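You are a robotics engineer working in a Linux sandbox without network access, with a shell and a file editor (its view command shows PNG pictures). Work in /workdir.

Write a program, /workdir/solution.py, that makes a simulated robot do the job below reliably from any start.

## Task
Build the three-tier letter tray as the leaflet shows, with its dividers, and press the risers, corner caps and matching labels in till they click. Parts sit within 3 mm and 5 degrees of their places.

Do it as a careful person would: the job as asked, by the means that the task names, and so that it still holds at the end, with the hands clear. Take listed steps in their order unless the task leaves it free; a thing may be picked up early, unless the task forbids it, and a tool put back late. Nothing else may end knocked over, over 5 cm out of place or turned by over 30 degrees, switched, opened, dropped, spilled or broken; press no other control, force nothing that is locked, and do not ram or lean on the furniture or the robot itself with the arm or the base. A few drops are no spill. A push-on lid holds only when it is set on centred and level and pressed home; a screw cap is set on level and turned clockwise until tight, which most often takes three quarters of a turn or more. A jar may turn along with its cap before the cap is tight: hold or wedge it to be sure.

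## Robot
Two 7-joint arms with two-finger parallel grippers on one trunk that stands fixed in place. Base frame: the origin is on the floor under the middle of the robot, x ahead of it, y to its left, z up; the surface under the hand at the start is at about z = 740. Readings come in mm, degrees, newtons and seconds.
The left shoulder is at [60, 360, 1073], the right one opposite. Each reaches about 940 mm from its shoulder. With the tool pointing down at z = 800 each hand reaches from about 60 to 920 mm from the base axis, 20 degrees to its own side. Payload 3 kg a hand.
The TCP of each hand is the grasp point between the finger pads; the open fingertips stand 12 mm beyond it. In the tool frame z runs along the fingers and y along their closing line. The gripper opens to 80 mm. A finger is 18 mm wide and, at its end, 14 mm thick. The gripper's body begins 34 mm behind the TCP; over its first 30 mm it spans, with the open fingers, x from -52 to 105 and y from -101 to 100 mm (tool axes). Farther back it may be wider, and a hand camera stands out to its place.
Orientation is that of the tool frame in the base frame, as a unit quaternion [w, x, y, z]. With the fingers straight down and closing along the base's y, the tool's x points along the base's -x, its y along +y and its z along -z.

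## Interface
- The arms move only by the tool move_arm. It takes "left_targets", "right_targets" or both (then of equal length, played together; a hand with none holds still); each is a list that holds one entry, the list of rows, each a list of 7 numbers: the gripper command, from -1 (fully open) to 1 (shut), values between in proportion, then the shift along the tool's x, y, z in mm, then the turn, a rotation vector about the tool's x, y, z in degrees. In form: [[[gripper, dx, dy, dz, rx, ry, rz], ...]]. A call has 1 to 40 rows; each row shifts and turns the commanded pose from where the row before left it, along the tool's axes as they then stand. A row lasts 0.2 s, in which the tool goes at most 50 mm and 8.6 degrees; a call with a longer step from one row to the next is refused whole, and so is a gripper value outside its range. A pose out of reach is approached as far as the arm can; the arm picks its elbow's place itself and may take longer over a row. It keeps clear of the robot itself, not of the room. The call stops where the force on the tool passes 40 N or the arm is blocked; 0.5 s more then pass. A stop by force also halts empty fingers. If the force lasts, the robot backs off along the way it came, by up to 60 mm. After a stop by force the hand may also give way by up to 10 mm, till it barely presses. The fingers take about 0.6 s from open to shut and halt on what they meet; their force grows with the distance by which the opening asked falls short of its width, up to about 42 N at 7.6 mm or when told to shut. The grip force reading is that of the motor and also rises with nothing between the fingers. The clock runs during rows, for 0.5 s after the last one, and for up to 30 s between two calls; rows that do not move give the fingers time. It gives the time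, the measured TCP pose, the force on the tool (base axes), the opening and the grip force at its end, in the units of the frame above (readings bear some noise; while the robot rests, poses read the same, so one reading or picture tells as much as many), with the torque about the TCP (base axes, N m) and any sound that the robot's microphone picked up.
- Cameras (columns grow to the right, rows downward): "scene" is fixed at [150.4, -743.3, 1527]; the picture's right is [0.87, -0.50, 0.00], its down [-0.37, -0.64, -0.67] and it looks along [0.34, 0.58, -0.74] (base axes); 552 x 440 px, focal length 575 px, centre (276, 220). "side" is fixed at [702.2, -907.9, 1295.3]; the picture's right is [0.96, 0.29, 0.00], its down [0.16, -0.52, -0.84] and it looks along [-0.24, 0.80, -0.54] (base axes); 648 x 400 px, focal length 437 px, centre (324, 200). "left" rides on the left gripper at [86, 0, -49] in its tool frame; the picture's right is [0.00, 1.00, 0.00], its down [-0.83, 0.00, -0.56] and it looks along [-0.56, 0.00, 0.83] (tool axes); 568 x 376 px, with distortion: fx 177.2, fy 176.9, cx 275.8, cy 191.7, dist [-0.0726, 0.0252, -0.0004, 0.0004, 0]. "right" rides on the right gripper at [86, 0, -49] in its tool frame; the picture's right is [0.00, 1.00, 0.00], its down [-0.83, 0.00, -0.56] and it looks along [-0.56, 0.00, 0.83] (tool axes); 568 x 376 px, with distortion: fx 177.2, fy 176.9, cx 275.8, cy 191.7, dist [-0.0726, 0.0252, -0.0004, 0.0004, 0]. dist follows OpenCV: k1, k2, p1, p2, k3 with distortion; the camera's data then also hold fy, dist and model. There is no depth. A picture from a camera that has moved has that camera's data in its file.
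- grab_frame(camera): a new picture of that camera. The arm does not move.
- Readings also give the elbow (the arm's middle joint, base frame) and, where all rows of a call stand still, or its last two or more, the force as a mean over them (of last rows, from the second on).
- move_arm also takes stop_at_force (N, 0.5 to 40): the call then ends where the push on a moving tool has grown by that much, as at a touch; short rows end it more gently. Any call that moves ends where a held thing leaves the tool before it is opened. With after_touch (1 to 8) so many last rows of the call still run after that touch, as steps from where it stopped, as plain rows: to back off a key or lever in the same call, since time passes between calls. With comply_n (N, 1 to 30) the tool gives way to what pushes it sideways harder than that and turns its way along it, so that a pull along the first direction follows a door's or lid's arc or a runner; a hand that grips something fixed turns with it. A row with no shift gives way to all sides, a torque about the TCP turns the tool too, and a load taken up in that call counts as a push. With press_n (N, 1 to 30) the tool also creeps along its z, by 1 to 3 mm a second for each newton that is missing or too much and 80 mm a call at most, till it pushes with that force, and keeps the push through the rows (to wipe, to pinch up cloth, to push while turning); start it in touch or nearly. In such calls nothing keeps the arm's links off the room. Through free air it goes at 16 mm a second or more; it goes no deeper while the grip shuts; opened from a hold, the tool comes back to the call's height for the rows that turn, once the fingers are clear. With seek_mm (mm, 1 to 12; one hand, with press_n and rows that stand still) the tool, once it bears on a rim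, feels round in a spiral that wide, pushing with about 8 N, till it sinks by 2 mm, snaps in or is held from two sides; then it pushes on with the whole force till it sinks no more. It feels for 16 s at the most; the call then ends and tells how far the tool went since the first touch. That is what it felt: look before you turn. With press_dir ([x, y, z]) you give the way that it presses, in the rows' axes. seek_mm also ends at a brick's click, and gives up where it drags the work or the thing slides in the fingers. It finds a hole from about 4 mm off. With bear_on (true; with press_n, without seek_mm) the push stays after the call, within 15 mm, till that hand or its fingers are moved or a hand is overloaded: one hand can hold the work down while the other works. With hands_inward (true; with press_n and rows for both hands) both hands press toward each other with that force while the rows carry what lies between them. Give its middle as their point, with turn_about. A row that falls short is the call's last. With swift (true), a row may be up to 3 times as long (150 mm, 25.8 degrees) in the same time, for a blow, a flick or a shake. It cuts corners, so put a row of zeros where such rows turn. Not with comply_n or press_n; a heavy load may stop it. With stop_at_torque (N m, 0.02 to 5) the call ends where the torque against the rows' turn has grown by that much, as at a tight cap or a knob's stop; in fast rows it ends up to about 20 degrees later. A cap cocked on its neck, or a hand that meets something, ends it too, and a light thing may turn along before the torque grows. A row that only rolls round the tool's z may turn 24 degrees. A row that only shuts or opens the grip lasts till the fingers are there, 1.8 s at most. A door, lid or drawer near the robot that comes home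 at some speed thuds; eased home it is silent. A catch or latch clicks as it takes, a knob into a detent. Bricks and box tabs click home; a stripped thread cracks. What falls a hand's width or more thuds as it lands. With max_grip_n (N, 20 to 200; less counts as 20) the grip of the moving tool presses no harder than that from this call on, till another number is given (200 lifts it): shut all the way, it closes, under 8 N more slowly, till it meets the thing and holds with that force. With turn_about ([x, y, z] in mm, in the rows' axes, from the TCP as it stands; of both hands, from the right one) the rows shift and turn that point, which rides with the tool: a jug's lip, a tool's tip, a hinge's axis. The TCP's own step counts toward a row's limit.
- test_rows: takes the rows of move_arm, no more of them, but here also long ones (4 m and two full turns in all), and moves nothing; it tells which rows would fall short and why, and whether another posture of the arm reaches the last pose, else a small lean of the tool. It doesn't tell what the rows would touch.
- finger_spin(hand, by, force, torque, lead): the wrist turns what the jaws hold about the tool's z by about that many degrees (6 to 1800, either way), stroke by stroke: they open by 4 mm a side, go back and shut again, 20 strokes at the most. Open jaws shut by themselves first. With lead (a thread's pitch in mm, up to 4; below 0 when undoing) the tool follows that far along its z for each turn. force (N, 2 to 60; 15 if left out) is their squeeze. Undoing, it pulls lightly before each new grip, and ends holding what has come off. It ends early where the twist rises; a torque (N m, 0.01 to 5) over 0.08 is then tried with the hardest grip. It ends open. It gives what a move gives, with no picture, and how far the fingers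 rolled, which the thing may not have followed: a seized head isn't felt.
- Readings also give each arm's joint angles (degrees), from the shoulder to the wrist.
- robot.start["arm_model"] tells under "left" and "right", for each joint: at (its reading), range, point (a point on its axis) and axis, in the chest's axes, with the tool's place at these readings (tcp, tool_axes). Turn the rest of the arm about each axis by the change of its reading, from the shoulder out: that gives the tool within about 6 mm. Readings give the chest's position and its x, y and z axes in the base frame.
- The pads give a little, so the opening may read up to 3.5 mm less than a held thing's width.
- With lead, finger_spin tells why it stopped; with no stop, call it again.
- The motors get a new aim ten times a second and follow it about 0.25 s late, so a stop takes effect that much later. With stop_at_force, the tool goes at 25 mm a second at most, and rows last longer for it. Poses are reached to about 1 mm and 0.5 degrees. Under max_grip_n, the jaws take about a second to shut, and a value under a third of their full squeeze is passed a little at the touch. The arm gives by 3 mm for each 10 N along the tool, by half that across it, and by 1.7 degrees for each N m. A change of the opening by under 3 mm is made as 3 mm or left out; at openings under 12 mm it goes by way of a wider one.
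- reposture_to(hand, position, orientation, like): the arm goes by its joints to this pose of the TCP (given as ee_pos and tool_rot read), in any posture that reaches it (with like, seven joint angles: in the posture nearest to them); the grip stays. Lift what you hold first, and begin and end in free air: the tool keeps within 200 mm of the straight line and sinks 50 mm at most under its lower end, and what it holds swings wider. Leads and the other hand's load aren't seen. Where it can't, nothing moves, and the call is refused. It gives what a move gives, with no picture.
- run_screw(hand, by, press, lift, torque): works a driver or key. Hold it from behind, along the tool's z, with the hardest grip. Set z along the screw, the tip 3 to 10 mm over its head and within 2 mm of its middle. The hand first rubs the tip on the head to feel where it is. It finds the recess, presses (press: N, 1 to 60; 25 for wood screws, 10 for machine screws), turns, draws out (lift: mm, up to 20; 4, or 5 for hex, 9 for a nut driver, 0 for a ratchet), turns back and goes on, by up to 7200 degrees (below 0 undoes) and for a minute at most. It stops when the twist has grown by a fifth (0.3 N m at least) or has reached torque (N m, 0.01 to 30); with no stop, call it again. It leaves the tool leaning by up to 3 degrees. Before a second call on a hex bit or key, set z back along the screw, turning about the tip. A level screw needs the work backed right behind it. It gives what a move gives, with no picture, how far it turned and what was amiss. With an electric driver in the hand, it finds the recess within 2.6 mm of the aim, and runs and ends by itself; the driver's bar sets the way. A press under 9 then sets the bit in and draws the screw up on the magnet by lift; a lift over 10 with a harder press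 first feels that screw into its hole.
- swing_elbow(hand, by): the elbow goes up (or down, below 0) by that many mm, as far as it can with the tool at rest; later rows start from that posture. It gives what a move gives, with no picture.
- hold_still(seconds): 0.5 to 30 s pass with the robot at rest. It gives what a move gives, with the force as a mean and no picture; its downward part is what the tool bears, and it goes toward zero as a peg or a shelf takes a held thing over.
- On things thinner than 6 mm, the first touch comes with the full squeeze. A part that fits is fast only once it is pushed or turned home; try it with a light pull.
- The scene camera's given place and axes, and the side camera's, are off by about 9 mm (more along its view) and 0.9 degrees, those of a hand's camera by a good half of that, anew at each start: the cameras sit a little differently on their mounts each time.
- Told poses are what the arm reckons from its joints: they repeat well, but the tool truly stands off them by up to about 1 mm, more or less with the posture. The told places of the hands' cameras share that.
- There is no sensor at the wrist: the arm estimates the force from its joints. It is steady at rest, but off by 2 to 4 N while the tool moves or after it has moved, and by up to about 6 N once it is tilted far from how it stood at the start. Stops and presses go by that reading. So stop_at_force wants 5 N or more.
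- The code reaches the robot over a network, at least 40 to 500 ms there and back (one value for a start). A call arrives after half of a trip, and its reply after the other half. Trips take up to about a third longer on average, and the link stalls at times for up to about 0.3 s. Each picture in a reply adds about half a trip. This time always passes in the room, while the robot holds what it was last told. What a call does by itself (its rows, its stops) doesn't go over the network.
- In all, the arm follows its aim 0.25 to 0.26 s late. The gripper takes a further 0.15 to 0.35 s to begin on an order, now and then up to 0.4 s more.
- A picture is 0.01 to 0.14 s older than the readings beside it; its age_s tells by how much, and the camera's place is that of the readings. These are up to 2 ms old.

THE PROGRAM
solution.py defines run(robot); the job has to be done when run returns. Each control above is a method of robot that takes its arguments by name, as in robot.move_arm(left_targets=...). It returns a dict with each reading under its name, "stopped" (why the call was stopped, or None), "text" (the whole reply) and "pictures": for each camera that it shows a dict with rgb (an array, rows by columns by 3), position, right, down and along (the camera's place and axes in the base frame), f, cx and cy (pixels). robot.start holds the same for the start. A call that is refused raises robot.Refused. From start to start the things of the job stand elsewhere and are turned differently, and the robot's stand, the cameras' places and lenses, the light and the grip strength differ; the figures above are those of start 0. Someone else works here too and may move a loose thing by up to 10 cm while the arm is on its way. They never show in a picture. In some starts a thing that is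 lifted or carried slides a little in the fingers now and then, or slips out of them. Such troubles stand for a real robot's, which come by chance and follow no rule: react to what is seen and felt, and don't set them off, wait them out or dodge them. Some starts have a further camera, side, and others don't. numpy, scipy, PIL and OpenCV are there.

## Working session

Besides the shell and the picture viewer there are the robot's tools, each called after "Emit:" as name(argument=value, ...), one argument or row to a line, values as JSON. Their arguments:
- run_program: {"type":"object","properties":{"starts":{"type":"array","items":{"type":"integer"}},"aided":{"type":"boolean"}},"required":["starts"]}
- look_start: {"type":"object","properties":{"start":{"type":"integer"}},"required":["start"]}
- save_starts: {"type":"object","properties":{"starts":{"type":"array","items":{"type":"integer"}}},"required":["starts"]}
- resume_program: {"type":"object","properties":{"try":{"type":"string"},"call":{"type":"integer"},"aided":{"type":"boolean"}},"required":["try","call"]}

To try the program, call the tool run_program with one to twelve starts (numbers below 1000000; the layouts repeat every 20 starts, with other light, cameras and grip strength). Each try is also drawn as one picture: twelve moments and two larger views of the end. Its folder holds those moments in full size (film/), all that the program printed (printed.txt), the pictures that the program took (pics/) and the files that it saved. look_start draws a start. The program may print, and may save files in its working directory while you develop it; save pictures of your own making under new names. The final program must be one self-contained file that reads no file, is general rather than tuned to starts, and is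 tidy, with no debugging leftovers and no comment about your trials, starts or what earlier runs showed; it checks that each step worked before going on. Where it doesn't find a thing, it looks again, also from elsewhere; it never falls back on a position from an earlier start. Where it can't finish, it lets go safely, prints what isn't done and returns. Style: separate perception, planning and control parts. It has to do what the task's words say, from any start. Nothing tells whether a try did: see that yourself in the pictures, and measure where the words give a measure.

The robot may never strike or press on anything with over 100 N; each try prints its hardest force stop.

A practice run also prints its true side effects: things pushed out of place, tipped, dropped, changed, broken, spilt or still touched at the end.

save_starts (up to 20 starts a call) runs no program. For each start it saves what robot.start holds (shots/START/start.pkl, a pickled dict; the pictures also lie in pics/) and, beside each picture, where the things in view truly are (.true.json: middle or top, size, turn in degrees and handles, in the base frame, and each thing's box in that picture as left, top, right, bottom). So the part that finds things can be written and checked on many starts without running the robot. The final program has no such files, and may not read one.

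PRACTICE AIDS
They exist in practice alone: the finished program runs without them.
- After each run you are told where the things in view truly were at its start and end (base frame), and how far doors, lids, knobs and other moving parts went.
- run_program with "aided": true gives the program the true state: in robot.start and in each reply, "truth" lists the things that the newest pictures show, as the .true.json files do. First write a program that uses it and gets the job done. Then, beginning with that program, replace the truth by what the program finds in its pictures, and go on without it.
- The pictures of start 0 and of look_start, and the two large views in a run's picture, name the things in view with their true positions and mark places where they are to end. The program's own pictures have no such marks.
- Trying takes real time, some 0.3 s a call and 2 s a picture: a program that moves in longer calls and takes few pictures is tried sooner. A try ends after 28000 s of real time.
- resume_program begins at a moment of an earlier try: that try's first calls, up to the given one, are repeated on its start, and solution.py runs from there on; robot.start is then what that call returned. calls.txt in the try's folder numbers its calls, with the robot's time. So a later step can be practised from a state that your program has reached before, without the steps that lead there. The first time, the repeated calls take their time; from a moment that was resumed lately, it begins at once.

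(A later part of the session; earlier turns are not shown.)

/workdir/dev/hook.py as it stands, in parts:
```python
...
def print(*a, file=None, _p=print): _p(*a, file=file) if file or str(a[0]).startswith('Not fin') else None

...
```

View /workdir/v/a.png

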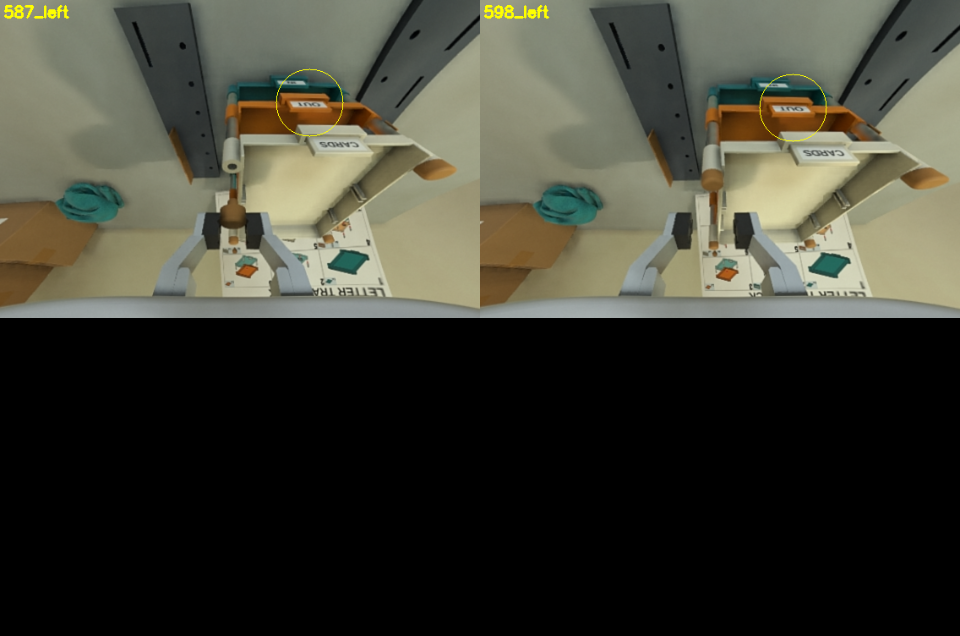

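View /workdir/v/b.png

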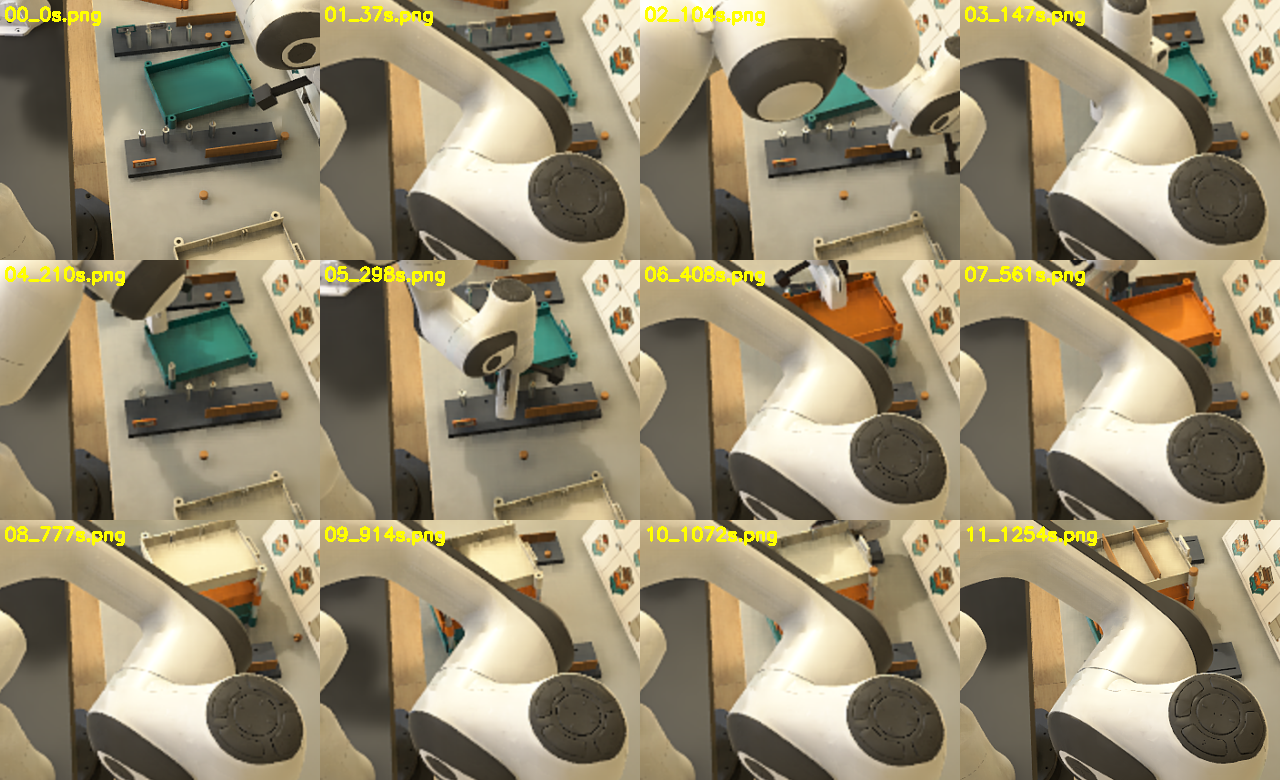

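```bash
cd /workdir && cat > t135.py <<'E'
import glob,json,os,cv2,numpy as np
d='runs/044_start577'
T={int(l.split()[0]):float(l.split()[1]) for l in open(d+'/calls.txt')}
fs=sorted(glob.glob(d+'/pics/*.png'),key=lambda f:int(os.path.basename(f).split('_')[0]))
ims=[]
for f in fs:
    n=int(os.path.basename(f).split('_')[0])
    if n and 740<T[n]<930:
        im=cv2.resize(cv2.imread(f),(340,225)); cv2.putText(im,f'{os.path.basename(f)[:-4]} {T[n]:.0f}s',(4,16),0,0.5,(0,255,255),2); ims.append(im)
while len(ims)%4: ims.append(0*ims[0])
cv2.imwrite('v/b.png',np.vstack([np.hstack(ims[i:i+4]) for i in range(0,len(ims),4)]))
E
python3 t135.py
```

```text
Traceback (most recent call last):
  File "/workdir/t135.py", line 8, in <module>
    if n and 740<T[n]<930:
                 ~^^^
KeyError: 704
```

View /workdir/v/b.png

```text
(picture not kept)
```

```bash
cd /workdir && cat > t135.py <<'E'
import glob,json,os,cv2,numpy as np
d='runs/044_start577'
G=[(int(l.split()[0]),float(l.split()[1])) for l in open(d+'/calls.txt') if 'grab_frame' in l]
fs=[f for f in sorted(glob.glob(d+'/pics/*.png'),key=lambda f:int(os.path.basename(f).split('_')[0])) if int(os.path.basename(f).split('_')[0])]
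print(len(G),len(fs))
ims=[]
for f,(c,t) in zip(fs,G):
    if 740<t<930:
        im=cv2.resize(cv2.imread(f),(340,225)); cv2.putText(im,f'{os.path.basename(f)[:-4]} c{c} {t:.0f}s',(4,16),0,0.5,(0,255,255),2); ims.append(im)
while len(ims)%4: ims.append(0*ims[0])
cv2.imwrite('v/b.png',np.vstack([np.hstack(ims[i:i+4]) for i in range(0,len(ims),4)]))
E
python3 t135.py
```

```text
89 89
```

View /workdir/v/b.png

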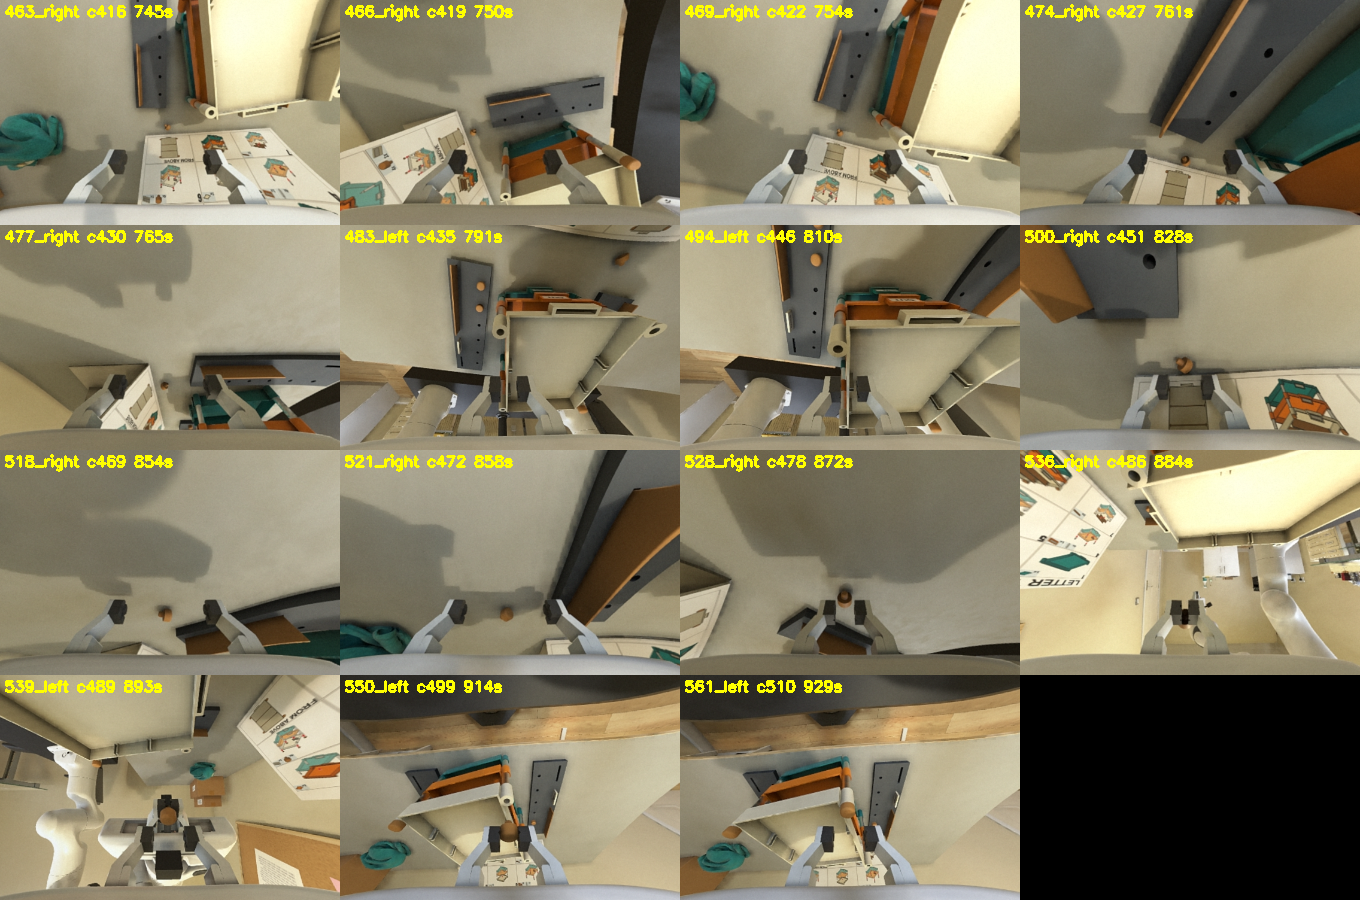

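```bash
cd /workdir && sed -i 's/740<t<930/t>925/' t135.py && python3 t135.py && grep -n "def sliding_way" -A62 src/40_planning.py; awk '$2>925 && $2<1000' runs/044_start577/calls.txt | awk '{printf "%s:%s:%s ",$1,$2,substr($4,1,4)}'
```

```text
89 89
401:def sliding_way(scene, shift):
402-    """The stops by which the stack can slide by a shift between the racks, or None."""
403-    base, along = scene["teal tray"], scene["rack"].pose[:3, 0]
404-    around = Obstacles(scene.apart_from(*scene.family(base)))
405-
406-    def clear(step):
407-        where = shifted(base.pose, step)
408-        feet = apply(where, [(1.1 * x, 1.1 * y, 0) for x, y in CORNERS])
409-        return not step.any() or all(map(scene.over_table, feet)) and around.gap(base.shape, where) > least
410-
411-    least = min(around.gap(base.shape, base.pose) - 0.5, 1.9)
412-    for corner in (shift / 2, shift - along * (shift @ along), along * (shift @ along)):
413-        legs = [np.linspace(a, b, 2 + int(norm(b - a) / 8)) for a, b in ((shift, corner), (corner, 0 * shift))]
414-        if all(map(clear, np.vstack(legs))):
415-            return [corner, shift]
416-    return None
417-
418-
419-def freeing_shifts(scene, part):
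420-    """Shifts of the stack that give a hand more room to take a part, best first. What lies in it would go along."""
421-    if (np.abs(apply(inv(scene["teal tray"].pose), part.middle)[:2]) < (WALL_X, WALL_Y)).all():
422-        return []
423-    stack, without, found = scene.family(scene["teal tray"]), scene.copy(), []
424-    twin = without.things[scene.things.index(part)]
425-    without.things = [copied for copied, thing in zip(without.things, scene.things) if thing not in stack]
426-    plans = list(ranked_plans(without, twin, all_holds(part), lambda *_: (0, None, None)))
427-    for along, across in itertools.product(range(-120, 121, 24), range(-56, 57, 8)):
428-        shift, best = scene["rack"].pose[:3, :2] @ (along, across), np.inf
429-        if sliding_way(scene, shift):
430-            obstacles = Obstacles([(thing.shape, shifted(thing.pose, shift)) for thing in stack])
431-            for plan in itertools.takewhile(lambda plan: plan.cost < best, plans):
432-                best = min(best, plan.cost + obstacles.cost(plan.side, part.pose @ plan.hold.tool, plan.hold.opening))
433-            found.append((best + norm(shift) / 20, shift))
434-    unmoved = min(cost for cost, shift in found if not shift.any())
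435-    return [shift for cost, shift in sorted(found, key=lambda entry: entry[0]) if cost < unmoved]
436-
437-
438-def sliding_plans(scene, shift):
439-    """Plans that slide the stack by its top tray, best at the trailing end, from where it is least apt to tip."""
440-    top = scene.stack()[-1]
441-    goal, ahead = shifted(top.pose, shift), shift @ top.pose[:3, 1] / norm(shift)
442-    around = Obstacles(scene.apart_from(*scene.family(scene["teal tray"])))
443-    usable = [hold._replace(cost=2 + ahead * y / 30) for x, y in itertools.product((-WALL_X, WALL_X), (-66, 0, 66))
444-              for hold in holds(2.8, 6, ACROSS, spots=[(x, y)])]
445-    return ranked_plans(scene, top, usable,
446-                        lambda _, side, hold: (around.cost(side, goal @ hold.tool, hold.opening), goal, None))
447-
448-
449-def taking_order(scene, steps):
450-    """The parts for the next step: first strays, those beside the next label, and those that the stack will hem in."""
451-    def effort(*situation):
452-        return next((plan.cost for plan in direct_plans(*situation)), 100)
453-
454-    def rank(part):
455-        return (effort(scene, part, seat) * 1.3 - effort(*foreseen(scene, part, steps))
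456-                + norm(part.middle - seat[:3, 3]) / 300 - 20 * any(norm(part.middle - at) < 65 for at in labels))
457-
458-    seat, parts = scene[steps[0].tray].pose @ steps[0].seat, scene.spare(steps[0].name)
459-    labels = [label.middle for step in steps[1:3] for label in scene.spare(step.name) if label.shape is LABEL]
460-    strays = [part for part in parts if part.parent is None]
461-    return strays + sorted((part for part in parts if part not in strays), key=rank)
462-
463-
507:925.7:move 508:926.9:move 509:928.5:move 510:928.6:grab 511:932.9:move 512:933.7:repo 513:933.9:test 514:937.7:move 515:937.8:grab 516:941.5:move 517:942.5:move 518:943.5:move 519:944.5:move 520:945.7:move 521:948.3:move 522:949.5:move 523:951.1:move 524:954.9:move 525:955.8:repo 526:960.2:move 527:961.2:move 528:961.3:grab 529:965.4:move 530:966.4:move 531:966.5:grab 532:970.0:move 533:971.0:move 534:971.1:grab 535:976.8:move 536:977.7:repo 537:977.8:test 538:982.6:move 539:982.7:grab 540:985.0:move 541:986.0:move 542:987.0:move 543:988.0:move 544:989.2:move 545:990.6:move 546:994.7:move 547:994.8:grab 548:996.2:move 549:997.4:move 550:998.4:move 551:999.4:move 
```

View /workdir/v/b.png

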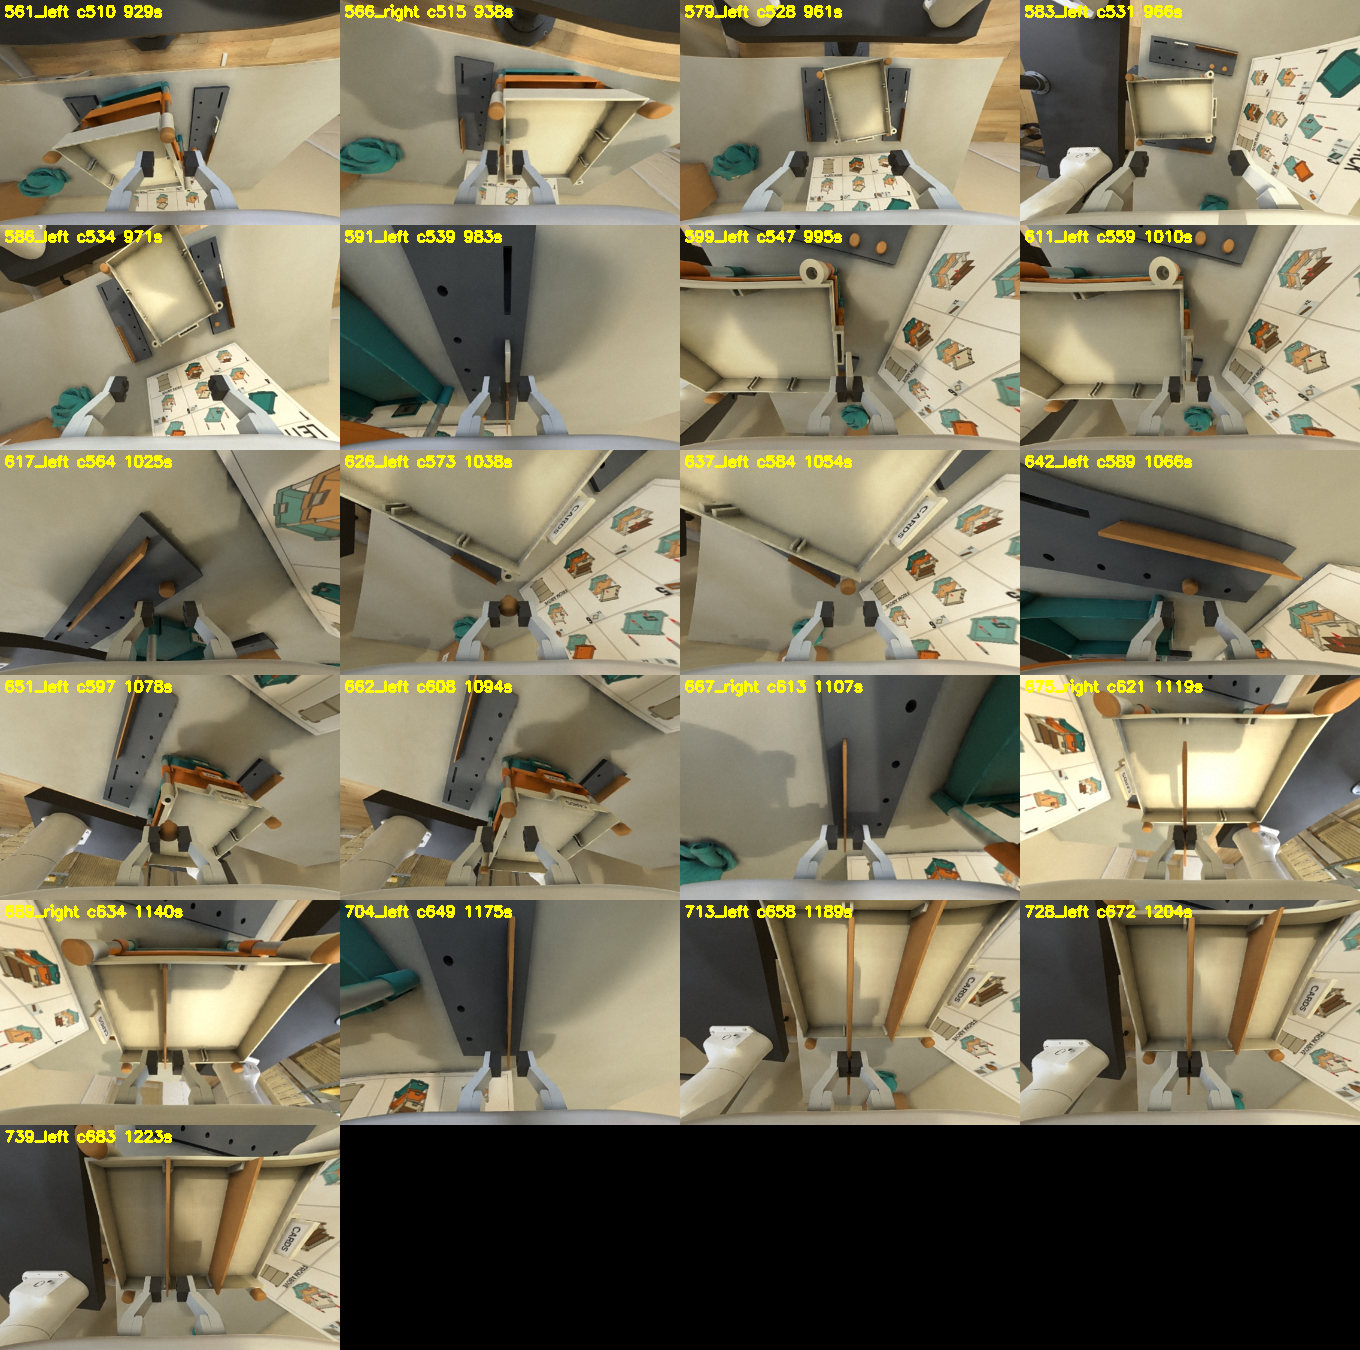

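View /workdir/start0/pics/000_side.png

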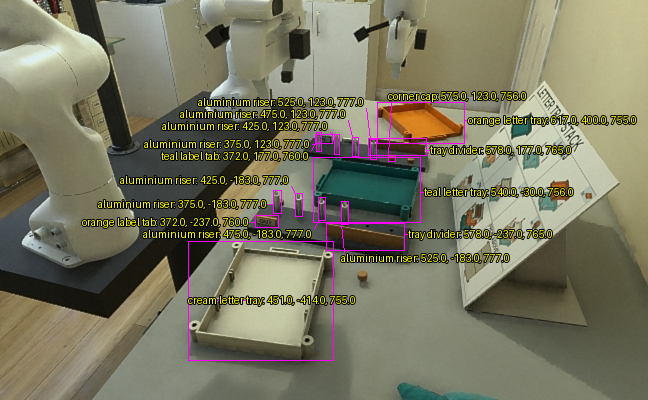

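```bash
cd /workdir && sed -n 1,330p src/50_control.py | grep -n "def move" -A48 | head -90
```

```text
54:    def move(self, *stops, step=45.0, **options):
55-        """Go through free air."""
56-        poses = between(self.side, [self.tool, *stops], step)
57-        if self._play(poses + poses[-1:], **options):
58-            self.body.bumps += not options
59-            raise Trouble(f"the {self.side} hand met something")
60-
61-    def reposture(self, goal, like):
62-        x, y, z, w = Rotation.from_matrix(goal[:3, :3]).as_quat()
63-        self.body.call("reposture_to", hand=self.side, position=goal[:3, 3].tolist(), orientation=[w, x, y, z],
64-                       like=like)
65-
66-    def settle_at(self, goal, tolerance):
67-        """Come to a pose in small steps, each of which makes up for what the last one fell short."""
68-        self.move(short_of(goal, 4), step=5.0, stop_at_force=10)
69-        unloaded = self.force
70-        for distance in (2.5, 1.5, 0.7, 0, 0.7, 0, 0.7, 0):
71-            self.move(short_of(goal, distance))
72-            if (self.force - unloaded) @ way_out(goal) > 8:
73-                return self.ease_off()
74-            if distance < 1 and norm(difference(goal, self.tool)[:2]) < tolerance:
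75-                break
76-
77-    def touch(self, depth):
78-        """Creep down by at most depth; give whether something stopped the tool."""
79-        return self._play(between(self.side, [self.tool, raised(self.tool, -depth)], 1.0), stop_at_force=5.0)
80-
81-    def press(self, force, shift=np.zeros(3)):
82-        """Push straight down, if asked while moving along by a shift, and ease off again."""
83-        poses = [shifted(self.tool, share * shift) for share in np.linspace(0, 1, 10)]
84-        self._play(poses, press_n=force, press_dir=(-self.tool[2, :3]).tolist())
85-        self.ease_off()
86-
87-    def ease_off(self, more=0.0):
88-        self._play([raised(self.tool, 0.9 * GIVE * max(self.force[2], 0) + more)] * 2)
89-
90-    def grip(self, opening):
91-        self.asked_opening = opening
92-        self._play([self.tool])
93-
94-    def look(self):
95-        picture = self.body.call("grab_frame", camera=self.side)["pictures"][self.side]
96-        return View(picture, self.tool[:3, 3], self.opening, self.mount)
97-
98-
99-class Body:
100-    """Both arms, moved so that they keep clear of the scene and of each other."""
101-
102-    def __init__(self, robot, scene):
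```

```bash
cd /workdir && cmp solution.py runs/044_start594/solution.py && cmp solution.py runs/043_start541/solution.py && echo "same file as tried"; grep -nE "^(import|from) " solution.py; echo "--- leftovers:"; grep -nE "open\(|pickle|imwrite|\.save\(|truth|debug|TODO|start [0-9]|run [0-9]{2}" solution.py; echo "--- prints:"; grep -n "print(" solution.py; cat runs/04[34]_start*/printed.txt | sort | uniq -c
```

```text
same file as tried
12:import collections
13:import contextlib
14:import copy
15:import functools
16:import itertools
18:import cv2
19:import numpy as np
20:from scipy.ndimage import maximum_filter
21:from scipy.optimize import minimize
22:from scipy.spatial import ConvexHull
23:from scipy.spatial.transform import Rotation
--- leftovers:
--- prints:
2586:                print(f"{step.name}: {trouble}")
2605:        print(f"Not finished, because {trouble}. Left to fit:", ", ".join(step.name for step in job.steps))
      2 cap: the cap has moved
      6 cap: the cap is not where it was
      1 cap: the part slipped out of the fingers
      1 cream label: the cream label is awry in the fingers
      2 orange tray: the orange tray is not where it was
      1 orange tray: the part slipped out of the fingers
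      1 riser: the cap is not where it was
      1 riser: the part slipped out of the fingers
      2 teal label: the left arm fell short
```

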